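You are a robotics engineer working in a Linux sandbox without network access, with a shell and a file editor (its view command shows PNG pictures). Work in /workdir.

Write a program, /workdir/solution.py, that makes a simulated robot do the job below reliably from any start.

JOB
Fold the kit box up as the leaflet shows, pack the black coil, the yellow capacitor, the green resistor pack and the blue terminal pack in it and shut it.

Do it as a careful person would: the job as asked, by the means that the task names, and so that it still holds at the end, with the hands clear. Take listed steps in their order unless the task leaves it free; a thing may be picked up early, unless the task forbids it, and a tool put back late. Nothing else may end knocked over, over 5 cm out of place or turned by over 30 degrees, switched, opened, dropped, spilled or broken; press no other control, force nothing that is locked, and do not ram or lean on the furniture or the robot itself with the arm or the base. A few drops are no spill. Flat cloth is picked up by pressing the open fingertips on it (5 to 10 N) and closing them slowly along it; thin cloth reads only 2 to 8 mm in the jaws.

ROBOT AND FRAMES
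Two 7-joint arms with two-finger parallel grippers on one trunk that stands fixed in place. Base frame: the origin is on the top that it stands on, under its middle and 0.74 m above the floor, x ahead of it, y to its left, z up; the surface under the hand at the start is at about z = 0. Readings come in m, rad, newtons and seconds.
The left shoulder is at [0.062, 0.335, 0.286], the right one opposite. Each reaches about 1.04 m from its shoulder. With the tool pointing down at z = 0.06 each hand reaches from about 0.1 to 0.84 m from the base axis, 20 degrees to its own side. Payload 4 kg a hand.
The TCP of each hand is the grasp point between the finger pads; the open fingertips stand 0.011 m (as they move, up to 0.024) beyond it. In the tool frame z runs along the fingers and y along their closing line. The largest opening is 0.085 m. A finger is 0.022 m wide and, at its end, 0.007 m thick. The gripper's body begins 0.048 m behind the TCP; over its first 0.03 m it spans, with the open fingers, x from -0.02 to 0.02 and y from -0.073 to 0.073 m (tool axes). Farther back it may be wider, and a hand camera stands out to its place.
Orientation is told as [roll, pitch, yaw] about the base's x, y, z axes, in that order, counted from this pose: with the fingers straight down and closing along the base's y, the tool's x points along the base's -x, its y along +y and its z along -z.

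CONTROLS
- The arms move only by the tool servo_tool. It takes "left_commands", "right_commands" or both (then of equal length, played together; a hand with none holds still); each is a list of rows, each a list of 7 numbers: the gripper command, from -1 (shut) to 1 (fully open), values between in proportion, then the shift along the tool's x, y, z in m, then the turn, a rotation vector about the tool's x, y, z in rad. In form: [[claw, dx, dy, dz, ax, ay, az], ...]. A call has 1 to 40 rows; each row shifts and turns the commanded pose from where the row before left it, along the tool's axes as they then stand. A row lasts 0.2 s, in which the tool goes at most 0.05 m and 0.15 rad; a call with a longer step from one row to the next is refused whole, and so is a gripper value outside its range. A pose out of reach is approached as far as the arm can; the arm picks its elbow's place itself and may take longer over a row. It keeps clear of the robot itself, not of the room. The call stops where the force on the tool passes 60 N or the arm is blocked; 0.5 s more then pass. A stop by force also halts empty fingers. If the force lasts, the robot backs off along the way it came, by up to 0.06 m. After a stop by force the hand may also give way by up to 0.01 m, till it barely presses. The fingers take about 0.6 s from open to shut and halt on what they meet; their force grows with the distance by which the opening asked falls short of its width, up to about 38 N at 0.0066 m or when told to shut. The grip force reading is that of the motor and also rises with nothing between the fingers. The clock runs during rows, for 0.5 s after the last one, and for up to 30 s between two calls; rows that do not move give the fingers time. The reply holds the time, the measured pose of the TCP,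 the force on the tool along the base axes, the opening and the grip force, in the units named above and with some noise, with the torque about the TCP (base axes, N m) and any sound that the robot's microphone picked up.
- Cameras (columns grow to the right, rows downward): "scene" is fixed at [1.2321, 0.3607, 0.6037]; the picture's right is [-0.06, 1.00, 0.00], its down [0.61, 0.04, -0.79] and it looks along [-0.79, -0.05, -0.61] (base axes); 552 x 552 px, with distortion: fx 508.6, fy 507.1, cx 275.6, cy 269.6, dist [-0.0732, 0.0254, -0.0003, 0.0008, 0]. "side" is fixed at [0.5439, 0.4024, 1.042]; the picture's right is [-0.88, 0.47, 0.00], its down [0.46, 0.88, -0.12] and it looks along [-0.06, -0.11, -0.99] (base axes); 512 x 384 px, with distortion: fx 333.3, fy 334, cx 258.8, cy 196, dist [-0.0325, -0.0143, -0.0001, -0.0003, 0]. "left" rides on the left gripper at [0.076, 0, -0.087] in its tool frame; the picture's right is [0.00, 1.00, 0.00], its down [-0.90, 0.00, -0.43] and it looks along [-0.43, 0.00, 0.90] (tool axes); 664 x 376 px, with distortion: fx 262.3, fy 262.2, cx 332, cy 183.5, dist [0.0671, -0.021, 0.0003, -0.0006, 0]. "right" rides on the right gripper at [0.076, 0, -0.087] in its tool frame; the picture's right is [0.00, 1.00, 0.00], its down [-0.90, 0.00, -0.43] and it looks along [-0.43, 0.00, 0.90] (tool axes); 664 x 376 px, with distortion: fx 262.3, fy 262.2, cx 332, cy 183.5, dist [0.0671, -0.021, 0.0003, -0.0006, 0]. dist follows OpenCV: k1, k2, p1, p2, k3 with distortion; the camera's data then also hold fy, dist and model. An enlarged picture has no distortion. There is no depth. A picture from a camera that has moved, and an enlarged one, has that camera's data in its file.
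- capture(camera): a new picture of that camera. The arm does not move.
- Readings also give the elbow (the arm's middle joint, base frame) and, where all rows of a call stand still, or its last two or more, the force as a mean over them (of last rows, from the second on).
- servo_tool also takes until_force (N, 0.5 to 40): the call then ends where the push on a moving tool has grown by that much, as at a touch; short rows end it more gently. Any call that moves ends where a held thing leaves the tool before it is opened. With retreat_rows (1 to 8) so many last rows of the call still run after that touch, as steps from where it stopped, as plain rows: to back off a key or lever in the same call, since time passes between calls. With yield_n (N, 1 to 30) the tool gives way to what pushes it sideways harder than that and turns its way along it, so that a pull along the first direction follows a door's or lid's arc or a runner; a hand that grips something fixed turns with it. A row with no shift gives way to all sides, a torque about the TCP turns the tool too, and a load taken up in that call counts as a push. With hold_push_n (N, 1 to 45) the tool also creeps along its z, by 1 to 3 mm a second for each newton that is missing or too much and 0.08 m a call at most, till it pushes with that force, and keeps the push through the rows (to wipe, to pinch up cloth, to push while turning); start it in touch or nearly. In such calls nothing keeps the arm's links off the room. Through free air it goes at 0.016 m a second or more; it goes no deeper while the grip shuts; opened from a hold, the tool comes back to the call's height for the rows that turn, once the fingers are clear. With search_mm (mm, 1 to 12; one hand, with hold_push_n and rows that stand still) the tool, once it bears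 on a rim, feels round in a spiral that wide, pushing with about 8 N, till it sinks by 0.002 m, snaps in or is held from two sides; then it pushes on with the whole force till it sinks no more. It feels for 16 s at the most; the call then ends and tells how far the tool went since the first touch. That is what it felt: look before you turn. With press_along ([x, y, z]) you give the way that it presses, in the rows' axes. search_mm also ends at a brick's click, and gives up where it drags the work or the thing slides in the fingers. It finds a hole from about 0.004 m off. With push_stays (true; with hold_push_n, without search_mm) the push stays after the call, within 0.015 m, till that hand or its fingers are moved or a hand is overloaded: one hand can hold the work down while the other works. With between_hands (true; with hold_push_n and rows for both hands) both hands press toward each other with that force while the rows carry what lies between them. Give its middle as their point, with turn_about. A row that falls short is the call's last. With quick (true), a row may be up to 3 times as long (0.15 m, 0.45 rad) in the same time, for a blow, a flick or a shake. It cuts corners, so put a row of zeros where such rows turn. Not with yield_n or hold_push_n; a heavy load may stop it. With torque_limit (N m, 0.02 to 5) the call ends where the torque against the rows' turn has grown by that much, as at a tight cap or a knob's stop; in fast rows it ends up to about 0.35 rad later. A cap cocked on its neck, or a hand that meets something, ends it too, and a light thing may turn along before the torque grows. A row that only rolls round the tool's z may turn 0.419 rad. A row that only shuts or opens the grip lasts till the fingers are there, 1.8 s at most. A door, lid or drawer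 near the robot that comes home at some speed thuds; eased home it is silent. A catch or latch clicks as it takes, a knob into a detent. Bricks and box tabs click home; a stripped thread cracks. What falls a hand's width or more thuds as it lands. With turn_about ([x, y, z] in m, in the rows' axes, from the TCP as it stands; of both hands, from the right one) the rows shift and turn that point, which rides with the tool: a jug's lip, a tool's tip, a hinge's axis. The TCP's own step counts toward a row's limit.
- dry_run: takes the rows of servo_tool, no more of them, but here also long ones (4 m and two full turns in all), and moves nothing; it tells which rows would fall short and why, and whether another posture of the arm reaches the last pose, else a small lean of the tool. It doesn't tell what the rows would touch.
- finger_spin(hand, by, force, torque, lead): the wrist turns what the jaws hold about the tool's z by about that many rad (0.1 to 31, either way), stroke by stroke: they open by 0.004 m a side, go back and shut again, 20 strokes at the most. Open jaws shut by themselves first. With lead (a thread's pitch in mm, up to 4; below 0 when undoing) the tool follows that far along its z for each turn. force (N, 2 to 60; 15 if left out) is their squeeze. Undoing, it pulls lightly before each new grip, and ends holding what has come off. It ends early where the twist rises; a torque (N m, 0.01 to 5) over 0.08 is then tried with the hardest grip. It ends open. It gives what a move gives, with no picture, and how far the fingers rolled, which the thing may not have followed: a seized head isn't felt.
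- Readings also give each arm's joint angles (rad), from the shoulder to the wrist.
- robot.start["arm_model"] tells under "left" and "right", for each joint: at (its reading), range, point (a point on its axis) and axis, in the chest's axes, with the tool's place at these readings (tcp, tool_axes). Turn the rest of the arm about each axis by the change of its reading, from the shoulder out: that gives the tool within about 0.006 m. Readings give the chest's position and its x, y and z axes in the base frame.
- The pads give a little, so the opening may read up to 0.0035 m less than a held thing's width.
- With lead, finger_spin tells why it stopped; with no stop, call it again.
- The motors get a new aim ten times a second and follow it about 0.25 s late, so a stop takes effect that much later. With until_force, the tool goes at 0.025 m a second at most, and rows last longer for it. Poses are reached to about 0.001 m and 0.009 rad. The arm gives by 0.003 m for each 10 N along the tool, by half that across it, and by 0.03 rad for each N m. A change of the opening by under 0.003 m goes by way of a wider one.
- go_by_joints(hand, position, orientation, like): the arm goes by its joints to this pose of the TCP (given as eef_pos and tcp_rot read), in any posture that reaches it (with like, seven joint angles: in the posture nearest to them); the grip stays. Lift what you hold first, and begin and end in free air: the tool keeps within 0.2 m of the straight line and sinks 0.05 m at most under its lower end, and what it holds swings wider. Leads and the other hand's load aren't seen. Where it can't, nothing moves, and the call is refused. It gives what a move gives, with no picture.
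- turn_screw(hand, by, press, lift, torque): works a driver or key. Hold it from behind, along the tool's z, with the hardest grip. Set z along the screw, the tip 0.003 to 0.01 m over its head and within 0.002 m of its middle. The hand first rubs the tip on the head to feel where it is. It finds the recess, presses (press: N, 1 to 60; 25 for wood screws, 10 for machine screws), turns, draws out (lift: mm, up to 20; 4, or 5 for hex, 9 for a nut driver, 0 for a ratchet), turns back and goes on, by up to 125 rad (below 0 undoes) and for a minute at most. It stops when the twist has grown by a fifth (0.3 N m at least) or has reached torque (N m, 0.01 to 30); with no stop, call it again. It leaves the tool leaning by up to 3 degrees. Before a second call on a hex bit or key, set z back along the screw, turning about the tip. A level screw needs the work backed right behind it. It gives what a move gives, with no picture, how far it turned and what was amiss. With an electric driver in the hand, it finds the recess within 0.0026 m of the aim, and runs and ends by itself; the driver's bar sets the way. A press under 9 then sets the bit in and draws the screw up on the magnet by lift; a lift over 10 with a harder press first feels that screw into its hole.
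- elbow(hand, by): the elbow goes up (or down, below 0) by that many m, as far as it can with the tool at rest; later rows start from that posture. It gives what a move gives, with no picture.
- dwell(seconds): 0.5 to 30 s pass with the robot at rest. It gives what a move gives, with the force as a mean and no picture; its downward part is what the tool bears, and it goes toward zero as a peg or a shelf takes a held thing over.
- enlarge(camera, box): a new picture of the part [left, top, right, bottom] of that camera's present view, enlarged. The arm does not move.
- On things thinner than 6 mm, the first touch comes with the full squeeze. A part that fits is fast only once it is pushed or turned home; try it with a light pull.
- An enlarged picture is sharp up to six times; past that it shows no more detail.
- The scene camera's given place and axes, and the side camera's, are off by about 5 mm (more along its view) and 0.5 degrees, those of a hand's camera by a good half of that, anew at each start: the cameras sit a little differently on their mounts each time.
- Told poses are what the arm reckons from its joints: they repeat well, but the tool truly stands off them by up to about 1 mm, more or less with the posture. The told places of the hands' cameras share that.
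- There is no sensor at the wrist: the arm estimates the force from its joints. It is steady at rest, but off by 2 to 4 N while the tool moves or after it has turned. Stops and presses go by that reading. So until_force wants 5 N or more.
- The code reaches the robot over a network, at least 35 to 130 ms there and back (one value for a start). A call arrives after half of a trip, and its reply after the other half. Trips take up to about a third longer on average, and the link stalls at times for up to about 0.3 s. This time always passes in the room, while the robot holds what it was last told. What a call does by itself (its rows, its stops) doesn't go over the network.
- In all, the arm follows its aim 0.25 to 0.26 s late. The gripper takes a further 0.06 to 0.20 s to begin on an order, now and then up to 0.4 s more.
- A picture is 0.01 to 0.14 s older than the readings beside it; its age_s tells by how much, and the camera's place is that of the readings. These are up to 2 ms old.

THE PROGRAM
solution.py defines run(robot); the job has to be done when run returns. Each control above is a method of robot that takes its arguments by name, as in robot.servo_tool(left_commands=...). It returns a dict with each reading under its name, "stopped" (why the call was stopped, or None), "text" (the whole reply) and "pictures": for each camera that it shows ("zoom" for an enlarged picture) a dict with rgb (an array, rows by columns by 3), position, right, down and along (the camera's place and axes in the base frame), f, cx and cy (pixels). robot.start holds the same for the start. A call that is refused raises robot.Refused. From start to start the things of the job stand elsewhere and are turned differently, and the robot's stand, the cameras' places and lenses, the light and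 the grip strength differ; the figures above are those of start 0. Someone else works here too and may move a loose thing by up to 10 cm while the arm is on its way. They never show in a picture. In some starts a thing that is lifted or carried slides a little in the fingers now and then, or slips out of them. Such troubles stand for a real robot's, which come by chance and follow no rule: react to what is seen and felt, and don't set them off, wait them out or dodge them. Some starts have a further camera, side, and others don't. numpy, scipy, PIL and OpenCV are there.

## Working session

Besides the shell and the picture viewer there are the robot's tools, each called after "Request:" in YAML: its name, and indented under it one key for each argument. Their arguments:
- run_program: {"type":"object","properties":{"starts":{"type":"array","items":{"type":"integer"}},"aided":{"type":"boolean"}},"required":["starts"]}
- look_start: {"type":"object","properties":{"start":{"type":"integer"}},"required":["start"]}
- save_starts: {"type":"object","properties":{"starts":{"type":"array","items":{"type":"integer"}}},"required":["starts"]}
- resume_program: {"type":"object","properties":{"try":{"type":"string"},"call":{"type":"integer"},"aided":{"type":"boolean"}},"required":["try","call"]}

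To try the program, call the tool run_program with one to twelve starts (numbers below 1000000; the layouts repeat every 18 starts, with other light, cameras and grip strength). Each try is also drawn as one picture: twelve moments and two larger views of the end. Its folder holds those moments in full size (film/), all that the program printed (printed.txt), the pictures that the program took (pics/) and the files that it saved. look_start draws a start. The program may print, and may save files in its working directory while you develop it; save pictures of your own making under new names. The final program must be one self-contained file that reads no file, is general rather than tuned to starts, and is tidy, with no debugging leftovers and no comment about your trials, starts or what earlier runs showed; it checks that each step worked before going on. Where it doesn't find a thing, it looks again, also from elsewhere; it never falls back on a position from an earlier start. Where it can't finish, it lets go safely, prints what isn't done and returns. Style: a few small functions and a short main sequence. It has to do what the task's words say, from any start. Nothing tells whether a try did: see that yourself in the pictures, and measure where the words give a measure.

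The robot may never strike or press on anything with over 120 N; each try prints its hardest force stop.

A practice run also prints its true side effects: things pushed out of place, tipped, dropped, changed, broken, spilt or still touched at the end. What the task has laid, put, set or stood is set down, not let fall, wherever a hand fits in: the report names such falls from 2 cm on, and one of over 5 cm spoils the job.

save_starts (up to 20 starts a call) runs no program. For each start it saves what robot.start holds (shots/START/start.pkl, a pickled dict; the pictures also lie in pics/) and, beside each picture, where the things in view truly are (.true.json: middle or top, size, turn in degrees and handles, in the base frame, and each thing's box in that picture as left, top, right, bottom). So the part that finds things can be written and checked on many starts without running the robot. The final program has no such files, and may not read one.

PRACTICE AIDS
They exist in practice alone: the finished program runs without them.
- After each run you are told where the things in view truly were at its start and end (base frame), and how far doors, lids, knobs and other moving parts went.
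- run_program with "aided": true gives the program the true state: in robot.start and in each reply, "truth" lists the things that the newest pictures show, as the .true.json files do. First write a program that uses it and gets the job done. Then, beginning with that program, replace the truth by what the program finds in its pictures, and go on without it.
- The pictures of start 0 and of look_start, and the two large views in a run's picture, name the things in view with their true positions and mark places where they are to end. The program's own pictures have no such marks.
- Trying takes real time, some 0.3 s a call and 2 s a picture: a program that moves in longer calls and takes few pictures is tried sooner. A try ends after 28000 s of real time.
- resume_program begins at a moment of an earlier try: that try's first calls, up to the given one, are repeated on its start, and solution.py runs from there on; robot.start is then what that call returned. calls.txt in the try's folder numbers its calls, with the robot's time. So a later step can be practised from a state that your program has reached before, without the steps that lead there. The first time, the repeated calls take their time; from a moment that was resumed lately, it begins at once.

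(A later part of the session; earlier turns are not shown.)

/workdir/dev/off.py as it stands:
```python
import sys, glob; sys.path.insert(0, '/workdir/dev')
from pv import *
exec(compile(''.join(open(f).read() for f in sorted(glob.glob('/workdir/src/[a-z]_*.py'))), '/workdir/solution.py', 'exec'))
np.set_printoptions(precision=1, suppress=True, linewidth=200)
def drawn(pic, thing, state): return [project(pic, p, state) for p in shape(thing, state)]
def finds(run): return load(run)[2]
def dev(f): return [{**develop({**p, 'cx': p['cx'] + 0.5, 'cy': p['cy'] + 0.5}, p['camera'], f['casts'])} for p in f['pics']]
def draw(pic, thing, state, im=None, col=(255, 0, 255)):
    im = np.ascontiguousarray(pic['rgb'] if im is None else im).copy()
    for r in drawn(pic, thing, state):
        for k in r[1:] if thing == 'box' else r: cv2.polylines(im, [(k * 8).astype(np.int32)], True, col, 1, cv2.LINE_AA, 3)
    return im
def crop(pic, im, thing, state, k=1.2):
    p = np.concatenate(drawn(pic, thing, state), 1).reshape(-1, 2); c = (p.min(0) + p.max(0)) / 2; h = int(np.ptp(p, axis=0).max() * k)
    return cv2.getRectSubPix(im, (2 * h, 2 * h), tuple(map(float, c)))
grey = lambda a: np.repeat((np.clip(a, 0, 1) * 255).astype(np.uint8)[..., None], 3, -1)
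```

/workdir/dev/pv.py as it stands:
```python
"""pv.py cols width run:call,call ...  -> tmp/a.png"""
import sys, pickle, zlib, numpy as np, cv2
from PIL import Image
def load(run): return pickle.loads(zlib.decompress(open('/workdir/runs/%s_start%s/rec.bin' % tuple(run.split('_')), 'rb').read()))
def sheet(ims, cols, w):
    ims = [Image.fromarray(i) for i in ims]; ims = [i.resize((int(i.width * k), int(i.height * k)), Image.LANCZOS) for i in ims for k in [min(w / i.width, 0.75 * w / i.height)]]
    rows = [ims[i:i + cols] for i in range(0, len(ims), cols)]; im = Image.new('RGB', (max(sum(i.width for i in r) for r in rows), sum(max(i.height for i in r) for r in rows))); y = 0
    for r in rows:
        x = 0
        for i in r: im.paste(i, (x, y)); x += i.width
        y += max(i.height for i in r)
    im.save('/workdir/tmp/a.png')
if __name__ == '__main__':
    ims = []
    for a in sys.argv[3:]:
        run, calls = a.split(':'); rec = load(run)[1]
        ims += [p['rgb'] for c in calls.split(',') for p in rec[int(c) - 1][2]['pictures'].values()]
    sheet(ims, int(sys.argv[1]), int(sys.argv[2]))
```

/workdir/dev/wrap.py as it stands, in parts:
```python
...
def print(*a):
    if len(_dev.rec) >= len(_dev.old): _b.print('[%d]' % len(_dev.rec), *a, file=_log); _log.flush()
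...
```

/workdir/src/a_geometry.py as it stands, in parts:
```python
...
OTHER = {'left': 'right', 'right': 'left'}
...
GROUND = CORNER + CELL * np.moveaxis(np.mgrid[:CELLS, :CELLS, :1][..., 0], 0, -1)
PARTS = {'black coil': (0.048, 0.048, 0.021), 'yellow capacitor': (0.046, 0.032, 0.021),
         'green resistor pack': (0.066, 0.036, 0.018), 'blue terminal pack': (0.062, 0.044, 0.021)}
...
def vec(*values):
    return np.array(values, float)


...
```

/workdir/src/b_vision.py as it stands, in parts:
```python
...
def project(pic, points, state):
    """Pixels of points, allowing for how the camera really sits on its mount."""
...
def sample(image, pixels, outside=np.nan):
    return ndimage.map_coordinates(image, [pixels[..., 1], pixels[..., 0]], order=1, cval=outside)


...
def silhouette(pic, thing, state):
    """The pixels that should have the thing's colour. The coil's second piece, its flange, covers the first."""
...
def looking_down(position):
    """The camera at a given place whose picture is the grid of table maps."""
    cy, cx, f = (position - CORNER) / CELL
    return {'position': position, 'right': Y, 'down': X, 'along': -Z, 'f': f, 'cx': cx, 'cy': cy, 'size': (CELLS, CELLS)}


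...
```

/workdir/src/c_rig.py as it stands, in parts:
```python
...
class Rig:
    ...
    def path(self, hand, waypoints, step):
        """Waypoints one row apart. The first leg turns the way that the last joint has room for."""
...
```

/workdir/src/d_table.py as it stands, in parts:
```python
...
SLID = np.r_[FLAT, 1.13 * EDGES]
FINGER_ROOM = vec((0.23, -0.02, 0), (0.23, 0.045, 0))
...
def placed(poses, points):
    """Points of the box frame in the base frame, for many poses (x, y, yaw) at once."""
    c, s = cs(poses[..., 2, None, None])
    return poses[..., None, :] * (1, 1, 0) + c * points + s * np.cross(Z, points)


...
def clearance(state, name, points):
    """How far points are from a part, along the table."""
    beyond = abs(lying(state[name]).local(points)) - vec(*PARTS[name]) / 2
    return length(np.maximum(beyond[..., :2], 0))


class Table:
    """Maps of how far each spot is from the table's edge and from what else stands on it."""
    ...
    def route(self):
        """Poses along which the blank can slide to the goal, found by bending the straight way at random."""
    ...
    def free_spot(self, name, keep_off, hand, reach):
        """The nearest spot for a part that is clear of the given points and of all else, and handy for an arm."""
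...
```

```bash
cd /workdir; cat src/e_fold.py; cat dev/wrap2.py; cat tmp/c7.py
```

```text
# ---------------------------------------------------------------- folding the tray
# Card springs back by about half, so every crease is first bent well past where it is to stand.

def pin(box, s, heights, opening=0.05):
    """Open fingertips over one half of the base; heights below zero press it on the table."""
    return [box.tips(vec(0, s * 0.045, z), upright(s * 90, s * 90, 13), opening, edge=0.008) for z in heights]


def pinned(rig, s, work, start):
    """One hand holds the base down while the one on side s, setting out from start, does the work."""
    rig.move(**{HAND[-s]: pin(rig.box, -s, (0.08, 0.04, 0.012, 0.007, 0.005, 0.002, -0.004, -0.011)), HAND[s]: [start]})
    held = rig.box
    locate(rig)
    if length(rig.box.origin - held.origin) > 0.012:
        raise Blocked('the box has moved')
    work(rig, s)
    rig.go(HAND[-s], pin(held, -s, (0, 0.01, 0.08), 0.06))


def nail(box, outward, along=0.0, lean=0):
    """Shut fingers with their narrow side to the box: a waypoint for (distance from the middle, height)."""
    return lambda out, z: box.tips(out * heading(outward) + along * heading(outward + 90) + z * Z,
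                                   upright(outward, outward, lean), edge=-0.011)


def arc(at, crease, radius, angles):
    return [at(crease + radius * cs(a)[0], 0.0003 + radius * cs(a)[1]) for a in angles]


def hook(rig, hand, outward, along, crease, edge):
    """Press on the cut edge of a flat panel and lever it up, so that the fingers can then get under it."""
    at = nail(rig.box, outward, along)
    rig.go(hand, [at(edge + 0.008, z) for z in (0.085, 0.05, 0.012, 0.003, 0, -0.0005)]
           + [at(edge + d, -0.0005) for d in (0.004, -0.001, -0.006, -0.006)])
    felt = rig.box.local(Frame(*rig.pose(hand)[:2]).point(vec(-0.011, 0, tip(0)))) @ heading(outward) - edge
    rig.state['box'] = rig.state['box'] + np.clip(felt, -0.003, 0.003) * heading(rig.state['box'][2] + outward)
    at, radius = nail(rig.box, outward, along), edge - crease - 0.009
    rig.go(hand, arc(at, crease, radius, (-1, -1, 3, 8, 14, 21, 28, 36, 44, 52, 60)) + arc(at, crease, radius + 0.012, [58])
           + [at(edge + 0.006, 0.055), at(edge + 0.008, 0.02), at(edge + 0.008, 0.003)])


def bend_side(rig, s):
    hook(rig, HAND[s], s * 90, 0, 0.0864, 0.1378)
    at = nail(rig.box, s * 90)
    rig.go(HAND[s], arc(at, 0.0864, 0.046, [4]) + arc(at, 0.0864, 0.04, range(15, 136, 15))
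           + arc(at, 0.0864, 0.042, (148, 158, 160, 160, 160, 160, 140, 120, 100, 80)) + [at(0.098, 0.08)])


def raise_side(rig, s):
    pinned(rig, s, bend_side, nail(rig.box, s * 90)(0.146, 0.12))


def bend_ears(rig, s):
    def at(end, deg, z=0.019):
        c, n = cs(deg)
        off = 0.0015 + 0.008 * abs(n) + 0.011 * abs(c)
        return rig.box.tips(vec(end * (0.088 + 0.038 * c + off * n), s * (0.0905 - 0.038 * n + off * c), z), upright(s * 90))

    for end in (-1, 1):
        sweep = (-45, -30, *range(0, 141, 20), 155, 165, 168, 168, 168, 168, 150, 120, 95, 70)
        rig.go(HAND[s], [at(end, -45, 0.085), at(end, -45, 0.075), *[at(end, a) for a in sweep], at(end, 65, 0.085)])


def turn_ears_in(rig, s):
    pinned(rig, s, bend_ears, rig.box.tips(vec(-0.1, s * 0.125, 0.12), upright(s * 90)))


def on_side_wall(box, z, opening, v=0.0864):
    return box.tips(vec(-0.03, -v, z), upright(0), opening)


def raise_front(rig):
    """The right hand holds its side wall upright. The left nudges the other side wall in, raises the
    front wall against the ears and rolls the inner wall over them, and stays on it."""
    box, nudge = rig.box, nail(rig.box, 90, -0.04)
    rig.move(right=[on_side_wall(box, *w) for w in [(0.07, 0.04, 0.096), (0.025, 0.04, 0.096), (0.025, 0.02),
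                                                    *[(0.025, 0)] * 6, (0.019, 0), (0.014, 0)]], left=[nudge(0.115, 0.08)])
    rig.go('left', [nudge(v, 0.035) for v in (0.115, 0.1, 0.088, 0.088, 0.11)] + [nudge(0.11, 0.085), nail(box, 0)(0.2, 0.13)])
    rig.state['right_side'] = 90
    locate(rig)
    hook(rig, 'left', 0, -0.015, 0.146, 0.198)
    at = nail(rig.box, 0, 0.04, 10)
    rig.go('left', [at(0.21, 0.008), at(0.203, 0.006), at(0.196, 0.006)]
           + arc(lambda u, z: at(u, z - 0.011), 0.0893, 0.104, (12, 17, 24, 32, 42, 54, 66, 78, 90, 100, 100, 100)))
    rig.go('left', [at(u / 1000, z / 1000) for u, z in ((80, 80), (87, 72), (85, 72), (79, 72), (71, 69), (66, 64), (63, 58),
                                                        (63, 58), (62, 52), (62, 52), (61, 47), (61, 47), (60, 43), (60, 43))])


def roll_inner_wall(rig):
    """The right hand takes over astride the front wall and wipes the inner wall down."""
    box, at = rig.box, nail(rig.box, 0, 0.04, 10)

    def astride(*ways):
        return [box.tips(vec(u, -52, z) / 1000, rot(Y, tilt) @ upright(-90, -90, lean), opening / 1000, X)
                for u, z, opening, tilt, lean in ways]

    rig.go('right', [on_side_wall(box, 0.024, 0), *[on_side_wall(box, 0.025, 0.042)] * 3, on_side_wall(box, 0.085, 0.042, 0.09)]
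           + [box.tips(vec(0, -0.1, 0.09), upright(-90, -90, 20), 0.042)]
           + astride((98, 75, 42, 10, 20), *[(97, 60, 42, 10, 20)] * 3, *[(96, 46, 42, 10, 20)] * 2))
    rig.go('left', [at(0.066, 0.06), at(0.07, 0.075), nail(box, 0, 0.11, 10)(0.075, 0.1)])
    rig.go('right', astride((97, 42, 42, 10, 14), (99, 37, 40, 6, 8), (99, 31, 36, 2, 2), (98, 26, 34, 0, 0), (97, 22, 32, 0, 0),
                            (96, 17, 31, 0, 0), (95, 12, 30, 0, 0), (95, 6, 29, 0, 0)))


def lock_tabs(rig):
    """Pinch the inner wall home, with both hands if one is too weak. The right hand then holds it there
    lightly while the left presses on it till its tabs click in."""
    def wall(hand, *ways):
        turn = upright(-90) if hand == 'right' else upright(90, 90, 12)
        rig.go(hand, [rig.box.tips(vec(u, SIDE[hand] * 51, z) / 1000, turn, opening / 1000)
                      for u, z, opening, rows in ways for _ in range(rows)])

    rig.go('left', [rig.box.tips(vec(0.088, 0.09, 0.1), upright(90, 90, 12))])
    for depth in (45, 42, 39):
        wall('right', (83, 6, 20, 2), (86, 6, 12, 2), (88, 6, 0, 5))
        if rig.opening('right') > 0.0105:
            wall('left', (88, 70, 38, 4), (88, 8, 38, 1), (88, 8, 0, 8), (88, 8, 30, 4), (88, 70, 30, 1))
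        if rig.opening('right') < 0.0105:
            wall('right', (88, 6, 9, 2))
            wall('left', (87, 70, 0, 4), (87, 58, 0, 1), (87, 52, 0, 1), (87, depth, 0, 2))
            wall('left', (87, 70, 0, 1))
            if rig.clicks:
                return wall('right', (88, 7, 30, 4), (88, 80, 30, 1))
        wall('right', (81, 6, 29, 4))
    raise Unfinished('the tabs of the inner wall did not click in')


def make_front(rig):
    rig.clicks = 0
    raise_front(rig)
    roll_inner_wall(rig)
    lock_tabs(rig)


# ---------------------------------------------------------------- the back wall, wings and flap

def on_front_wall(box, z=0.022, opening=0.0):
    return box.tips(vec(0.088, -0.02, z), upright(-90, -90, 25), opening)


def tip_tray(rig):
    """The right hand tips the tray forward by its front wall, which lifts the lid off the table."""
    box = rig.box
    rig.move(right=[on_front_wall(box, z, 0.04) for z in (0.07, 0.07, 0.022)] + [on_front_wall(box)] * 5,
             left=[box.tips(vec(-0.05, 0.2, 0.2), upright(0, 90, 30), 0.06)])
    rig.move(right=[on_front_wall(box.pitched(a)) for a in (4, 9, 15, 21, 24)],
             left=[box.pitched(24).tips(vec(-0.21, 0.18, -0.005), axes(X, -Y), 0.06)])
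    locate(rig, pitch=24)
    if rig.state['pitch'] < 15:
        raise Blocked('the tray did not tip')


def crease_back(rig):
    """Gripping the lid through its wing, bend the lid's crease a little and stand the back wall up."""
    tray = rig.box.pitched(rig.state['pitch'])

    def at(back, lid, v=0.06, opening=0.0):
        return tray.folded(back=back, lid=lid).tips(vec(-0.21, v, 0.0015), axes(X, -Y), opening)

    rig.go('left', [at(-2, -2, 0.063, 0.06)] + [at(-2, -2)] * 5)
    for bends in (((0, 15), (0, 30), (0, 45)), ((12, 40), (24, 35), (36, 30), (48, 27), (60, 25), (70, 25), (80, 25), (88, 25), (94, 20))):
        rig.go('left', [at(*bend) for bend in bends])
    rig.go('left', [at(80, 20), at(66, 18), at(52, 16), *[at(41, 15)] * 2, *[at(41, 15, 0.06, 0.05)] * 4, at(41, 15, 0.16, 0.05)])
    locate(rig, back=40, lid=14)


def crease_wings_and_flap(rig):
    lid = rig.box.pitched(rig.state['pitch']).folded(back=rig.state['back'], lid=rig.state['lid'])

    def wing(s, deg, u=-0.272, opening=0.002):
        return lid.folded(**{HAND[s] + '_wing': deg}).tips(vec(u, s * 0.112, 0.0015), axes(s * Y, X), opening)

    def flap(deg, v=0.054, opening=0.002):
        return lid.folded(flap=deg).tips(vec(-0.347, v, 0.0015), rot(Z, 18) @ axes(X, -Y), opening)

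    rig.go('left', [lid.tips(vec(-0.3, 0.16, 0), rot(Z, 18) @ axes(X, -Y), 0.05)])
    for s in (-1, 1):
        rig.go('left', [lid.tips(vec(-0.39, 0.06, 0), axes(Z, X), 0.06), wing(s, 0, -0.38, 0.06), wing(s, 0, opening=0.06)] + [wing(s, 0)] * 5)
        rig.go('left', [wing(s, a) for a in (*range(15, 91, 15), 100, 110, 110, 95, 80, 65, 50)]
               + [wing(s, 50, opening=0.025)] * 4 + [wing(s, 50, -0.38, 0.025)])
    rig.go('left', [flap(0, 0.145, 0.06), flap(0, opening=0.06)] + [flap(0)] * 5)
    rig.go('left', [flap(a) for a in (15, 30, 45, 60, 75, 92, 92, 92, 75, 58, 42)] + [flap(42, opening=0.025)] * 4 + [flap(42, 0.15, 0.025)])


def set_tray_down(rig):
    box = rig.box
    rig.move(right=[on_front_wall(box.pitched(a)) for a in (18, 12, 6, 2, 0, 0)] + [on_front_wall(box, z, 0.04) for z in (0.022,) * 4 + (0.1,)],
             left=[box.tips(vec(-0.05, 0.2, 0.27), upright(0))])
    rig.state['pitch'] = 0


def crease_lid(rig):
    try:
        tip_tray(rig)
        crease_back(rig)
        crease_wings_and_flap(rig)
    except Blocked:
        rig.go('left', [(wrist(rig.aim['left'], back), rig.aim['left'][1], 0.04) for back in (0, 0, 0, 0.1)])
        raise
    finally:
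        set_tray_down(rig)


# ---------------------------------------------------------------- packing and shutting

CORNERS = dict(zip(PARTS, (0.056 * heading(135), 0.056 * heading(-45), 0.048 * heading(-135), 0.048 * heading(45))))


def pack(rig, table, name):
    """Put a part in its own corner of the tray, by way of a nearer spot if it lies far off."""
    hand, _, lean, _ = best_grip(rig, table, name)
    if not 0 <= lean <= 15:
        return put_aside(rig, table, name, rig.box.point(np.r_[FLAT[FLAT[:, 0] < 0.13], CAMERA_ROOM[CAMERA_ROOM[:, 0] < 0.1]]), 0.68)
    grip, corner = take(rig, table, name, [hand], 0), CORNERS[name]
    if grip:
        for _ in range(3):
            spot = rig.box.point(corner + 0.003 * Z)
            grip = carry(rig, name, grip, spot, rig.state['box'][2] + wrap(bearing(corner), 180))
            locate(rig, [hand])
            if length(rig.box.point(corner) - spot) < 0.007:
                break
        set_down(rig, grip, spot)
    rise(rig)


def on_wing(box, s, back, lid, out=0.0, off=0.0):
    """Fingers astride a wing's crease: one rests on the lid, the other folds the wing in."""
    turn = rot(X, s * 30) @ rot(Y, np.clip(170 - back - lid, 0, 45)) @ axes(-X, Z)
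    return box.folded(back=back, lid=lid).tips(vec(-0.275, s * (0.032 + out), -off), turn, 0.045, -s * Y, 0.011)


def tuck_wings(rig):
    """Push the lid up from behind, then bring it down with both wings held in."""
    box = rig.box

    def behind(back, lid, up=0.0):
        panel = Frame().folded(back=back, lid=lid)
        p = panel.point(vec(-0.316, -0.025, 0)) - 0.015 * Z if back + lid < 90 else panel.point(vec(-0.301, -0.025, 0))
        return box.tips(p + up * Z, upright(0, -90, np.clip(back + lid - 60, 0, 50) / 2), edge=0.011)

    rig.move(right=[box.tips(vec(-0.15, -0.15, 0.27), upright(0)), behind(24, 11, 0.14), behind(24, 11)], left=[on_wing(box, 1, 86, 32, 0.1, 0.03)])
    rig.go('right', [behind(*w) for w in ((32, 14), (42, 17), (52, 21), (62, 25), (70, 28), (78, 30), (86, 32))])
    rig.go('left', [on_wing(box, 1, 86, 32, 0.033, off) for off in (0.03, 0)])
    rig.go('right', [behind(74, 29)] + [on_wing(box, -1, 86, 32, 0.033, off) for off in (0.03, 0)])
    for bends in (((86, 32, 0.018), (86, 32, 0.009), (86, 32)), ((88, 39), (89, 46), (90, 53), (90, 57), (90, 61), (90, 65), (90, 70))):
        rig.move(0.01, **{hand: [on_wing(box, s, *bend) for bend in bends] for s, hand in HAND.items()})
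    rig.move(**{hand: [on_wing(box, s, 90, 70, 0.017)] for s, hand in HAND.items()})


def tuck_flap(rig):
    """With one hand always on the lid, the right backs the box while the left folds the flap in and shuts the lid."""
    box = rig.box

    def backing(off=0.0, u=-0.217):
        return box.folded(back=90, lid=70).tips(vec(u, -0.02, -off), rot(Y, -10) @ axes(Y, Z), 0.08, -X)

    def on_flap(lid, out=0.0, off=0.0, opening=0.045, tilt=30):
        return box.folded(back=90, lid=lid).tips(vec(-0.259 - out, 0, -off), rot(Y, tilt) @ axes(Y, Z), opening, X)

    rig.go('right', [on_wing(box, -1, 90, 70, 0.017, 0.045), backing(0.06, -0.195), backing(0, -0.195), backing()])
    rig.go('left', [on_wing(box, 1, 90, 70, 0.017, 0.045), on_flap(70, 0.049, 0.05), on_flap(70, 0.049)])
    rig.go('left', [on_flap(70, out) for out in (0.036, 0.027, 0.018, 0.009, 0)])
    rig.go('left', [on_flap(lid) for lid in (72, 74, 76, 78, 80, 81)])
    rig.go('left', [on_flap(81, 0.012, 0, 0.06)] * 3 + [on_flap(81, 0.018, 0, 0.075, tilt) for tilt in (30, 30, 20, 10)])
    rig.go('left', [on_flap(lid, 0.018, 0, 0.075, 5) for lid in (84, 87, 89, 91, 91)])
    rig.move(left=[on_flap(91, 0.018, 0.02, 0.075, 5), on_flap(91, 0.04, 0.06, 0.075, 5)], right=[backing(0.01, -0.2), backing(0.06, -0.17)])


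def shut(rig):
    tuck_wings(rig)
    tuck_flap(rig)



# ---------------- development wrapper ----------------
import pickle as _pk, builtins as _b, traceback as _tb, zlib as _z, sys as _sys, time as _t
np.set_printoptions(precision=1, suppress=True, linewidth=200)
_log = open('log.txt', 'w')
_NM = {'left side': 'right_side', 'right side': 'left_side', 'front wall': 'front', 'wall top': 'top', 'inner wall': 'inner', 'back wall': 'back', 'lid': 'lid', 'lid flap': 'flap',
       'left lid wing': 'right_wing', 'right lid wing': 'left_wing', 'left front ear': 'right_front_ear', 'right front ear': 'left_front_ear', 'left back ear': 'right_back_ear', 'right back ear': 'left_back_ear'}
_ab = lambda n: ''.join(w[0] for w in n.split('_')) if '_' in n else n.split()[0][:5]
class _Dev:
    def __init__(s, robot):
        s._r = robot; s.Refused = robot.Refused; s.rec = []; s.old = []; s.T = {}; s.shown = {}; s.fresh = set()
        if RESUME:
            s.start, old, *_ = _pk.loads(_z.decompress(open('/workdir/runs/%s/rec.bin' % RESUME[0], 'rb').read())); s.old = old[:RESUME[1]]
        else:
            s.start = robot.start
        s.truth(s.start)
    def truth(s, r):
        now = {t['name'].replace('kit box ', ''): t for t in r.get('truth', [])}; out = []; new = {}
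        for n, t in now.items():
            if n in _NM: new[_NM[n]] = t['now']
            elif n in PARTS or n == 'leaflet': new[n] = vec(*t['centre'][:2], t['yaw'], t['centre'][2], t['tilt'])
            elif n == 'kit box':
                c = vec(*t['centre'][:2]); ref = {'left side': -90, 'right side': 90, 'front wall': 0, 'back wall': 180}
                zs = sum(complex(*(vec(*now[k]['pivot'][:2]) - c)) * np.exp(-1j * np.radians(a)) for k, a in ref.items() if k in now) + 0.1 * np.exp(1j * np.radians(t['yaw'] - 90))
                yaw = np.degrees(np.angle(zs)); c = c - heading(yaw)[:2] * (0.0928 * (1 - cs(t['tilt'])[0]) + 0.0015 * cs(t['tilt'])[1])
                new['box'] = vec(*c, yaw, t['centre'][2], t['tilt']); new['pitch'] = t['tilt']
        s.T.update(new); s.fresh = set(new)
        for n, v in new.items():
            o = s.shown.get(n, v * 0)
            if np.size(v) == 1:
                if abs(v - o) > 2.5 and n != 'pitch': out.append('%s=%.0f' % (_ab(n), v)); s.shown[n] = v
            elif np.max(abs(v - o) / ((0.003, 0.003, 1.5, 0.003, 2) if n not in PARTS else (0.012, 0.012, 8, 0.003, 3))) > 1:
                out.append('%s(%.0f,%.0f,%.0f y%.0f t%.0f)' % (_ab(n), v[0] * 1000, v[1] * 1000, v[3] * 1000, v[2], v[4])); s.shown[n] = v
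        return ' '.join(out)
    def __getattr__(s, name):
        def call(**kw):
            n = len(s.rec)
            if n < len(s.old):
                nm, k, r = s.old[n]
                if nm != name or any(np.shape(k.get(a)) != np.shape(b) or (not isinstance(b, str) and not np.allclose(k[a], b, atol=3e-4)) for a, b in kw.items()): _b.print('REPLAY MISMATCH', n + 1, nm, name, file=_log)
                if n == len(s.old) - 1 and not isinstance(r, str):
                    q = s._r.start
                    for h in ('left', 'right'):
                        if h + '_eef_pos' in r and h + '_eef_pos' in q and np.linalg.norm(np.subtract(q[h + '_eef_pos'], r[h + '_eef_pos'])) > 0.004: _b.print('DIVERGED', h, q[h + '_eef_pos'], r[h + '_eef_pos'])
                s.rec.append(s.old[n])
            else:
                try: r = getattr(s._r, name)(**kw)
                except s.Refused as e: r = str(e)
                s.rec.append((name, kw, r))
            f = _sys._getframe(1)
            while f.f_code.co_name in ('move', 'go', 'picture', 'views', 'unwind'): f = f.f_back
            if isinstance(r, str): _say(f.f_code.co_name, 'REFUSED', r[:200]); raise s.Refused(r)
            tr = s.truth(r); ex = [('HELD' if 'held thing' in r['stopped'] else 'STOP ' + r['stopped'][:90])] if r.get('stopped') else []
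            ex += ['%s:%s' % (k[:24], str(r[k])[:110]) for k in r if 'heard' in k or 'reach' in k]
            if 'pictures' not in r or not r['pictures']:
                hs = ' '.join('%s%.0f F%s' % (h[0].upper(), r[h + '_opening'] * 1000, ','.join('%.0f' % x for x in r[h + '_contact_force'])) for h in ('left', 'right'))
                _say('%.0fs %s:%d' % (r['time'], f.f_code.co_name, f.f_lineno - f.f_code.co_firstlineno), hs, *ex, '|', tr)
            elif tr or ex: _say('   pic', *ex, '|', tr)
            return r
        return call
_dev = None
def _say(*a):
    if len(_dev.rec) >= len(_dev.old) or LOUD: _b.print('[%d]' % len(_dev.rec), *a, file=_log); _log.flush()
_find, _fit, _shares, _finds = find, fit, [], []
def fit(*a, **k):
    r = _fit(*a, **k); _shares.append(" ".join("%d" % (100 * x) for x in r[1])); return r
def find(rig, thing, *a, **k):
    _shares.clear(); was = dict(rig.state); ok = _find(rig, thing, *a, **k); T, st = _dev.T, rig.state; e = ''
    _finds.append(dict(n=len(_dev.rec), who=_sys._getframe(2).f_code.co_name, thing=thing, was=was, now=dict(st), T=dict(T), casts=rig.casts, slack=(a[1:] or [None])[0], pics=[{k: v for k, v in p.items() if k not in ('tones', 'table', 'box', *PARTS)} for p in a[0]]))
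    if thing in T: e = 'err %.1f %.1f %.1f' % (*(st[thing][:2] - T[thing][:2]) * 1000, wrap(st[thing][2] - T[thing][2], {'box': 360, 'black coil': 0.01}.get(thing, 180)))
    else: e = 'at %.0f %.0f %.1f' % (*st[thing][:2] * 1000, st[thing][2])
    if thing == 'box': e += ' ' + ' '.join('%s %.0f%s' % (_ab(n), st[n], '/%.0f' % T[n] if n in T else '') for n in [*PANELS, 'pitch'] if abs(st[n] - T.get(n, 0)) > 2.5)
    _say('   see', _ab(thing), '[%s]' % '; '.join(_shares), e, '' if ok else 'LOST'); return ok
_run = run
def run(robot):
    global _dev
    _dev = _Dev(robot)
    try: _run(_dev)
    except Exception: _b.print(_tb.format_exc(), file=_log); _b.print('CRASH', _tb.format_exc()[-600:])
    finally:
        _log.flush(); open('rec.bin', 'wb').write(_z.compress(_pk.dumps((_dev.start, _dev.rec, _finds)), 1))
LOUD = False
import sys; sys.path.insert(0,'/workdir/dev')
from off import *
import off, types
f=[f for f in finds(sys.argv[1]) if f['thing']=='blue terminal pack' and f['who'] in ('survey','run','<listcomp>')][-1]
st={**f['now'],**{n:f['T'][n][:3] for n in PARTS}}
rig=types.SimpleNamespace(state=st,shoulder={'left':vec(.062,.335,.286),'right':vec(.062,-.335,.286)})
P=dev(f); t=Table(rig,P); print(len(P),t.goal)
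im=np.dstack([(t.maps['edge']>0)*120,(t.maps['things']>0)*120,silhouette(looking_down(100*Z),'box',st)*200]).astype(np.uint8)
ims=[im]+[np.dstack([sample(p['rgb'][...,k]*(1-0.6*p['hidden']),project(p,GROUND,st),0) for k in range(3)]).astype(np.uint8) for p in P[-5:]]
cv2.imwrite('tmp/a.png',np.hstack(ims)[...,::-1])
```

```bash
cd /workdir; ls runs | tail -20; ls runs/043_start14; ls shots; python3 tmp/c7.py 043_start14; cat dev/mock.py
```

```text
037_start9
038_start11
038_start12
038_start15
038_start16
038_start4
038_start6
038_start7
038_start8
039_start14
040_start36
040_start37
040_start46
040_start47
040_start52
040_start53
041_start53
042_start53
043_start14
043_start46
calls.txt
film
film.png
log.txt
pics
printed.txt
rec.bin
solution.py
0
1
10
100
101
102
103
104
105
106
107
108
109
11
110
111
112
113
114
115
116
117
12
122
13
14
140
15
16
17
2
3
4
5
6
7
8
9
"""Offline dry run: perfect arms, flat-shaded pictures; the world follows the program's own expectations."""
import sys, glob, pickle, json, time
exec(compile(''.join(open(f).read() for f in sorted(glob.glob('/workdir/src/[a-z]_*.py'))), '/workdir/solution.py', 'exec'))
np.set_printoptions(precision=3, suppress=True, linewidth=200)
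class Mock:
    class Refused(Exception): pass
    def __init__(s, n):
        s.start = pickle.load(open(f'/workdir/shots/{n}/start.pkl', 'rb')); T = {}; s.n = n; s.t = 0; s.calls = s.pics = 0; s.rig = None; s.warn = {}; s.trace = []
        for f in glob.glob(f'/workdir/shots/{n}/pics/*.true.json'):
            for t in json.load(open(f))['things']: T[t['name']] = t
        s.T = T; s.true = {**dict.fromkeys([*PANELS, 'pitch'], 0.0), 'box': vec(*T['kit box']['centre'][:2], wrap(T['kit box']['yaw'] - 90)), **{p: vec(*T[p]['centre'][:2], T[p]['yaw']) for p in PARTS}}
        s.p = {h: vec(*s.start[h + '_eef_pos']) for h in OTHER}; s.R = {h: Rotation.from_euler('xyz', s.start[h + '_tcp_rot']).as_matrix() @ FINGERS_DOWN for h in OTHER}
        s.op = dict.fromkeys(OTHER, 0.085); s.q = {h: vec(*s.start[h + '_joint angles']) for h in OTHER}; s.pts = {h: s.fk(h, s.q[h])[2] for h in OTHER}
    def fk(s, h, q):
        m = s.start['arm_model'][h]; R = np.eye(3); t = vec(*s.start['chest position']); pts = []; axs = []
        for a, p, d in zip(np.array(m['axis']), np.array(m['point']), q - np.array(m['at'])):
            pts.append(R @ p + t); axs.append(R @ a); J = cv2.Rodrigues(a / length(a) * d)[0]; t = t + R @ (p - J @ p); R = R @ J
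        return R @ m['tcp'] + t, R @ np.array(m['tool_axes']).T, np.array(pts), np.array(axs)
    def ik(s, h, n=6):
        q = s.q[h]
        for i in range(n):
            P, Q, pts, axs = s.fk(h, q); e = np.r_[s.p[h] - P, cv2.Rodrigues(s.R[h] @ Q.T)[0].ravel()]
            if abs(e).max() < 5e-4: break
            J = np.r_[np.cross(axs, P - pts).T, axs.T]; J[:, 2] = 0
            d = J.T @ np.linalg.solve(J @ J.T + 1e-4 * np.eye(6), e); q += d * min(1, 0.3 / max(abs(d).max(), 1e-9))
        s.pts[h] = pts; return length(e[:3])
    def who(s):
        f = sys._getframe(2)
        while f.f_code.co_name in ('move', 'go'): f = f.f_back
        return '%s:%d' % (f.f_code.co_name, f.f_lineno - f.f_code.co_firstlineno)
    def body(s, h):
        F = Frame(s.p[h], s.R[h]); o = s.op[h] / 2; el, wr, sh = s.pts[h][3], F.point(-0.31 * Z), s.pts[h][1]
        B = [(F.point(vec(0, k * (o + 0.004), z)), r) for k in (1, -1) for z, r in ((0.012, 0.01), (-0.01, 0.012), (-0.03, 0.019))] + [(F.point(vec(0, k * 0.045, -0.06)), 0.022) for k in (1, -1)]
        B += [(F.point(vec(0.08, y, -0.095)), 0.022) for y in (-0.025, 0, 0.025)] + [(F.point(-z * Z), 0.04 if z < 0.13 else 0.046) for z in np.arange(0.09, 0.32, 0.03)]
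        B += [(p, 0.046) for a, b in ((wr, el), (el, sh), (sh, sh * (1, 1, 0))) for p in np.linspace(a, b, 9)]
        return np.array([p for p, r in B]), np.array([r for p, r in B])
    def note(s, key, v, who):
        who = who.split(':')[0][:12]; s.warn[who, key] = max(s.warn.get((who, key), -1e9), round(float(v)))
    def reply(s):
        r = {'stopped': None, 'text': '', 'time': s.t, 'heard': 'click, click'}
        for h in OTHER: r.update({h + '_eef_pos': np.maximum(s.p[h], (-9, -9, 0.024 if s.R[h][2, 2] < -0.999 and s.op[h] < 0.001 else -9)), h + '_tcp_rot': Rotation.from_matrix(s.R[h] @ FINGERS_DOWN).as_euler('xyz'), h + '_opening': max(s.op[h], s.floor), h + '_joint angles': s.q[h].copy(), h + '_elbow': s.pts[h][3], h + '_contact_force': (0, 0, 20)})
        return r
    floor = 0
    def servo_tool(s, **kw):
        who = s.who(); s.calls += 1; s.t += 0.6; s.floor = 0.04 if who[:4] in ('take', 'carr') else 0.0095 if who[:4] in ('lock', 'tip_') else 0.003
        for i in range(len(kw['left_commands'])):
            s.t += 0.2
            for h in OTHER:
                r = vec(*kw[h + '_commands'][i]); assert abs(r[0]) <= 1 and length(r[1:4]) <= 0.05 and length(r[4:]) <= 0.15
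                s.op[h] = (r[0] + 1) * 0.0425; s.p[h] = s.p[h] + s.R[h] @ r[1:4]; s.R[h] = s.R[h] @ cv2.Rodrigues(r[4:])[0]; e = s.ik(h)
                if e > 0.003: s.note(h + ' short', e * 1000, who)
                for j, lim in enumerate((175, 126, 175, 145, 175, 117, 175)):
                    if abs(np.degrees(s.q[h][j])) > lim - 4: s.note('%s j%d' % (h, j + 1), abs(np.degrees(s.q[h][j])), who)
            (a, ra), (b, rb) = s.body('left'), s.body('right'); gap = (length(a[:, None] - b) - ra[:, None] - rb)
            if gap.min() < 0.012: s.note('hands overlap', -gap.min() * 1000, who)
            for h, c, r in (('left', a, ra), ('right', b, rb)):
                g = (length(c[:, :2]) - r - np.where(c[:, 2] < 0.15, 0.06, 0.025)).min()
                if g < 0.015: s.note(h + ' pole overlap', -g * 1000, who)
                if 'leaflet' in s.T:
                    L = lying((*s.T['leaflet']['centre'][:2], s.T['leaflet']['yaw'] + 180)).local(c) - vec(0, 0.096, 0); d = vec(0, -0.193, 0.265)
                    g = (length(L - np.clip(L @ d / (d @ d), 0, 1)[:, None] * d - np.clip(L[:, :1], -0.21, 0.21) * X) - r).min()
                    if g < 0.015: s.note(h + ' leaflet overlap', -g * 1000, who)
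        return s.reply()
    def go_by_joints(s, hand, position, orientation, like):
        s.p[hand] = vec(*position); s.R[hand] = Rotation.from_euler('xyz', orientation).as_matrix() @ FINGERS_DOWN; s.q[hand] = vec(*like); s.ik(hand, 60); s.t += 5; return s.reply()
    def render(s, pic):
        s.pics += 1; s.t += 0.3; h, w = pic['rgb'].shape[:2]; pic = {k: v for k, v in pic.items() if k != 'dist'}; st = s.rig.state if s.rig else s.true
        im = np.zeros((h, w, 3), np.uint8); im[:] = (104, 96, 84); x, y = np.meshgrid(np.arange(w) + 0.5, np.arange(h) + 0.5)
        d = pic['along'] + ((x - pic['cx']) / pic['f'])[..., None] * pic['right'] + ((y - pic['cy']) / pic.get('fy', pic['f']))[..., None] * pic['down']; G = pic['position'] - d * (pic['position'][2] / np.minimum(d[..., 2:], -1e-6))
        lo, hi = ((-0.4, -1, -1), (0.385, 0.56, 1)) if s.n % 18 == 14 else ((-0.05, -0.45, -1), (1.5, 0.395, 1)); im[((G > lo) & (G < hi)).all(-1)] = 140
        P = {**pic, 'size': (h, w), 'cx': pic['cx'] - 0.5, 'cy': pic['cy'] - 0.5}
        if 'leaflet' in s.T: im[(abs(lying((*s.T['leaflet']['centre'][:2], s.T['leaflet']['yaw'])).local(G)) < (0.21, 0.096, 1)).all(-1)] = (220, 210, 195)
        for th, c in zip(['box', *PARTS], ((210, 180, 135), (120, 70, 45), (230, 205, 60), (70, 150, 90), (50, 90, 160))): im[silhouette(P, th, st) > 0] = c
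        return {**pic, 'rgb': im}
    def capture(s, camera):
        pic = dict(s.start['pictures'][camera])
        if camera in OTHER: R = s.R[camera]; pic.update(position=s.p[camera] + R @ (0.076, 0, -0.087), right=R[:, 1], down=R @ (-0.902, 0, -0.431), along=R @ (-0.431, 0, 0.902))
        return {'pictures': {camera: s.render(pic)}}
    def enlarge(s, camera, box):
        p = s.start['pictures'][camera]; k = 552 / max(box[2] - box[0], box[3] - box[1])
        return {'pictures': {'zoom': s.render({**p, 'f': p['f'] * k, 'fy': p['fy'] * k, 'cx': (p['cx'] - box[0]) * k, 'cy': (p['cy'] - box[1]) * k})}}
_survey, _slide, _carry = survey, slide, carry
def survey(rig):
    t = _survey(rig); rig.robot.rig = rig; print('  goal', t.work_place(), end=' '); return t
def slide(rig, *a): _slide(rig, *a); print('slid', rig.state['box'], end=' ')
def carry(rig, name, grip, spot, *a): print(name[:5], grip[0][0], '%.0f>%.0f/%d' % (wrap(grip[1]), wrap(a[0]), grip[2]), spot[:2], end=' '); return _carry(rig, name, grip, spot, *a)
if __name__ == '__main__':
    for n in map(int, sys.argv[1:]):
        m = Mock(n); t0 = time.time(); print(n, end=''); run(m); print('\n    %.0f s, %d calls, %d pics, cpu %.0f;' % (m.t, m.calls, m.pics, time.time() - t0), ', '.join('%s %s %d' % (*k, v) for k, v in list(m.warn.items())[:14]))Traceback (most recent call last):
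  File "/workdir/tmp/c7.py", line 4, in <module>
    f=[f for f in finds(sys.argv[1]) if f['thing']=='blue terminal pack' and f['who'] in ('survey','run','<listcomp>')][-1]
                  ~~~~~^^^^^^^^^^^^^
  File "/workdir/dev/off.py", line 6, in finds
    def finds(run): return load(run)[2]
                           ~~~~^^^^^
  File "/workdir/dev/pv.py", line 4, in load
    def load(run): return pickle.loads(zlib.decompress(open('/workdir/runs/%s_start%s/rec.bin' % tuple(run.split('_')), 'rb').read()))
                                                       ~~~~^^^^^^^^^^^^^^^^^^^^^^^^^^^^^^^^^^^^^^^^^^^^^^^^^^^^^^^^^^^^^^^^^^
FileNotFoundError: [Errno 2] No such file or directory: '/workdir/runs/043_startstart14/rec.bin'
```

```bash
cd /workdir; python3 tmp/c7.py 043_14; ls shots/14/pics; python3 dev/vis.py 2 552 shots/14/pics/*scene.png shots/122/pics/*scene.png; head -20 dev/vis.py
```

```text
5 [  0.3   0.  -36. ]
000_left.json
000_left.png
000_left.true.json
000_right.json
000_right.png
000_right.true.json
000_scene.json
000_scene.png
000_scene.true.json
000_side.json
000_side.png
000_side.true.json
import numpy as np, json, cv2
from PIL import Image
def load(path):
    d = json.load(open(path + '.json'))
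    for k in ('position','right','down','along'): d[k] = np.array(d[k])
    d['rgb'] = np.array(Image.open(path + '.png').convert('RGB')); return d
def project(pic, P):
    d = np.asarray(P) - pic['position']; z = d @ pic['along']; x = d @ pic['right'] / z; y = d @ pic['down'] / z
    k1, k2, p1, p2, k3 = pic.get('dist', [0] * 5); r = x * x + y * y; g = 1 + r * (k1 + r * (k2 + r * k3))
    xd = x * g + 2 * p1 * x * y + p2 * (r + 2 * x * x); yd = y * g + p1 * (r + 2 * y * y) + 2 * p2 * x * y
    return np.stack([pic['cx'] + pic['f'] * xd, pic['cy'] + pic.get('fy', pic['f']) * yd], -1)
def rect(pic, c, B, ur, vr, res, z=0.003):
    u, v = np.meshgrid(np.arange(*ur, res), np.arange(vr[1], vr[0], -res))
    P = c + np.stack([u, v, 0 * u + z], -1) @ B.T
    m = project(pic, P).astype(np.float32)
    return cv2.remap(pic['rgb'], m[..., 0], m[..., 1], cv2.INTER_CUBIC)
def sheet(files, out, cols=3, w=None):
    ims = [Image.open(f).convert('RGB') for f in files]
    w = w or max(i.width for i in ims); ims = [i.resize((w, i.height * w // i.width), Image.LANCZOS) for i in ims]
    rows = [ims[i:i + cols] for i in range(0, len(ims), cols)]
```

View /workdir/tmp/a.png

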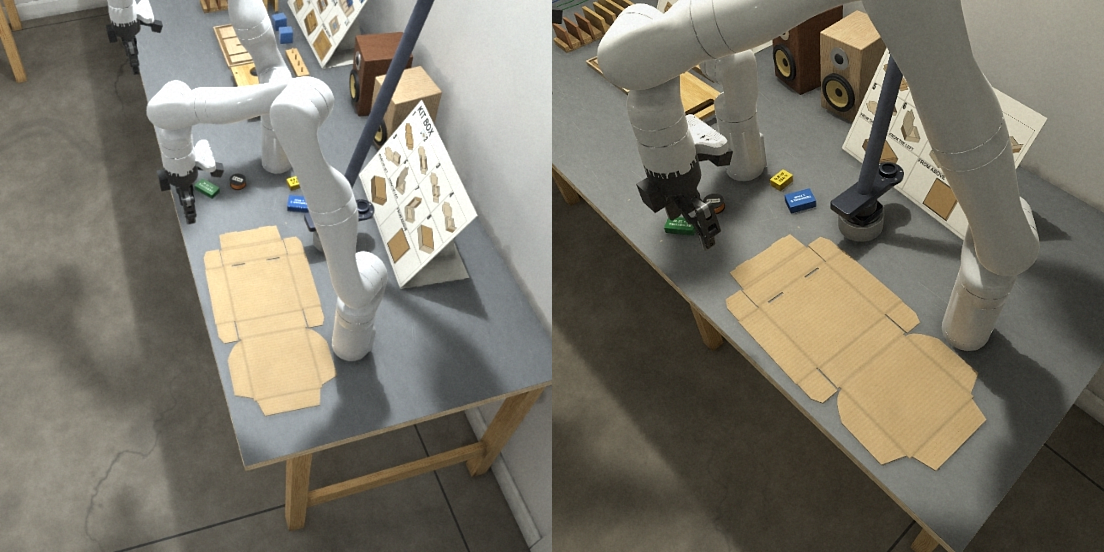

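```bash
cd /workdir; python3 tmp/c7.py 043_14; cat runs/043_start14/log.txt | cut -c1-220 | head -40
```

```text
5 [  0.3   0.  -36. ]
[1]    see box [19; 93] err -4.5 -1.8 0.2  
[2] 3s rise:3 L85 F0,-0,2 R85 F0,1,-1 | 
[3] 4s rise:3 L85 F0,0,1 R85 F0,0,-1 | 
[4] 11s look_round:5 L85 F-6,2,7 R85 F0,2,-1 | 
[5] 19s look_round:5 L85 F-7,3,7 R85 F0,1,-2 | 
[8] 23s look_round:7 L85 F-4,2,3 R85 F1,3,-3 | 
[11]    see box [91 88 87 88 97] err -0.6 -1.9 0.2  
[12]    see box [91 90 90 87 97 96] err -0.5 -2.1 0.3  
[12]    see black [0 0 0 0 0; 0 56 0 0 0] err -1.5 0.5 0.0 
[12]    see yello [0 0 0 0 0; 0 32 45 0 0] err 3.8 -5.6 3.2 
[12]    see green [0 0 0 0 0; 0 40 81 0 0] err 1.7 -0.2 1.6 
[12]    see blue [0 0 0 0 0; 60 64 76 66 76] err 0.2 -2.4 -0.8 
[13] 28s hover:4 L85 F-7,3,6 R85 F1,2,-2 | 
[16]    see box [96 88 80] err -0.3 -1.6 0.3  
[17]    see black [0; 12] err -1.5 0.5 0.0 LOST
[17]    see yello [0; 0] err 3.8 -5.6 3.2 LOST
[17]    see green [0; 0] err 1.7 -0.2 1.6 LOST
[17]    see blue [77] err 0.0 -1.5 -1.2 
[18] 38s take:5 L85 F-5,1,8 R70 F-2,2,-2 | 
[20]    see black [0 3; 0 0] err -1.5 0.5 0.0 LOST
[21] 40s rise:3 L85 F-6,1,7 R85 F1,3,-3 | 
[22] 44s look_round:5 L85 F-6,3,8 R85 F1,3,-2 | 
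[23] 52s look_round:5 L85 F-7,2,7 R85 F2,1,-4 | 
[26] 57s look_round:7 L85 F-4,0,3 R85 F2,2,-2 | 
[29]    see black [57 32 35 68 68] err -0.4 1.4 -0.0 
[30] 65s take:5 L85 F-5,2,6 R70 F-0,2,0 | 
[32]    see black [0 19; 0 0] err -0.4 1.4 -0.0 LOST
[33] 67s rise:3 L85 F-5,2,6 R85 F-0,2,-2 | 
[34] 71s look_round:5 L85 F-7,3,7 R85 F-0,3,-2 | 
[35] 80s look_round:5 L85 F-7,4,6 R85 F0,1,-2 | 
[38] 84s look_round:7 L85 F-4,1,5 R85 F2,3,0 | 
[41]    see black [45 32 36 75 59] err -1.2 0.4 0.0 
[42] 92s take:5 L85 F-7,2,5 R70 F-0,1,-1 | 
[44]    see black [0 0; 0 0] err -1.2 0.4 0.0 LOST
[45] 95s rise:3 L85 F-7,3,5 R85 F0,2,-2 | 
[46] 99s look_round:5 L85 F-6,3,6 R85 F1,1,-3 | 
[47] 107s look_round:5 L85 F-6,4,6 R85 F-0,2,-2 | 
[50] 112s look_round:7 L85 F-3,3,5 R85 F2,3,-2 | 
[53]    see black [55 26 38 70 56] err -1.0 0.8 0.0 
[54] 120s take:5 L85 F-7,4,6 R70 F-1,2,-0 | 
```

View /workdir/tmp/a.png

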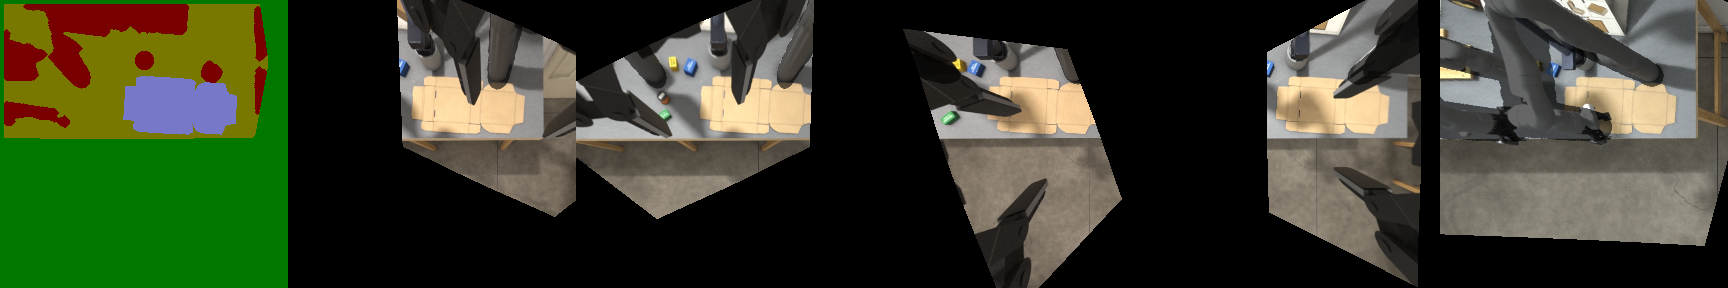

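```bash
cd /workdir; cat > tmp/c8.py <<'E'
import sys; sys.path.insert(0,'/workdir/dev')
from off import *
import off, types
F=finds(sys.argv[1])
f=[f for f in F if f['thing']=='blue terminal pack' and f['n']==12][0]
g=[f for f in F if f['n']==29][0]
st={**f['now'],**{n:f['T'][n][:3] for n in PARTS}}
rig=types.SimpleNamespace(state=st,shoulder={'left':vec(.062,.335,.286),'right':vec(.062,-.335,.286)})
s=load(sys.argv[1])[0]
rig.shoulder={hand: np.add(s['chest position'], s['arm_model'][hand]['point'][1]) for hand in OTHER}; print(rig.shoulder)
P=dev(f)+dev(g); t=Table(rig,P); print(len(P),t.goal)
way=t.route(); print(way[::4])
sw=placed(way,np.r_[SLID,FINGER_ROOM]).reshape(-1,3)
for n in PARTS: print(n, st[n], clearance(st,n,sw).min(), t.free_spot(n,sw,'right',0.82))
im=np.dstack([(t.maps['edge']>0)*120,(t.maps['things']>0)*120,silhouette(looking_down(100*Z),'box',st)*100+silhouette(looking_down(100*Z),'box',{**st,'box':t.goal})*150+sum(silhouette(looking_down(100*Z),n,st) for n in PARTS)*100]).astype(np.uint8)
ims=[im]+[np.dstack([sample(p['rgb'][...,k]*(1-0.6*p['hidden']),project(p,GROUND,st),0) for k in range(3)]).astype(np.uint8) for p in P[-5:]]
ims=[cv2.resize(i[:170],None,fx=2,fy=2) for i in ims]
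cv2.imwrite('tmp/a.png',np.vstack([np.hstack(ims[:3]),np.hstack(ims[3:])])[...,::-1])
E
python3 tmp/c8.py 043_14
```

```text
{'left': array([0.1, 0.3, 0.3]), 'right': array([ 0.1, -0.3,  0.3])}
10 [  0.3   0.  -36. ]
[[   0.2    0.1  -93.6]
 [   0.2    0.1  -99.6]
 [   0.2    0.  -105.6]
 [   0.2   -0.   -85. ]
 [   0.2   -0.1  -64.4]
 [   0.3   -0.   -50.2]
 [   0.3    0.   -36. ]]
black coil [  0.2  -0.3 140. ] 0.0 [ 0.3 -0.4  0. ]
yellow capacitor [   0.    -0.2 -175. ] 0.06837580153081352 [ 0.3 -0.4  0. ]
green resistor pack [  0.3  -0.3 -53. ] 0.0 [ 0.3 -0.4  0. ]
blue terminal pack [  0.   -0.1 -24. ] 0.004044555340288282 [ 0.3 -0.4  0. ]
```

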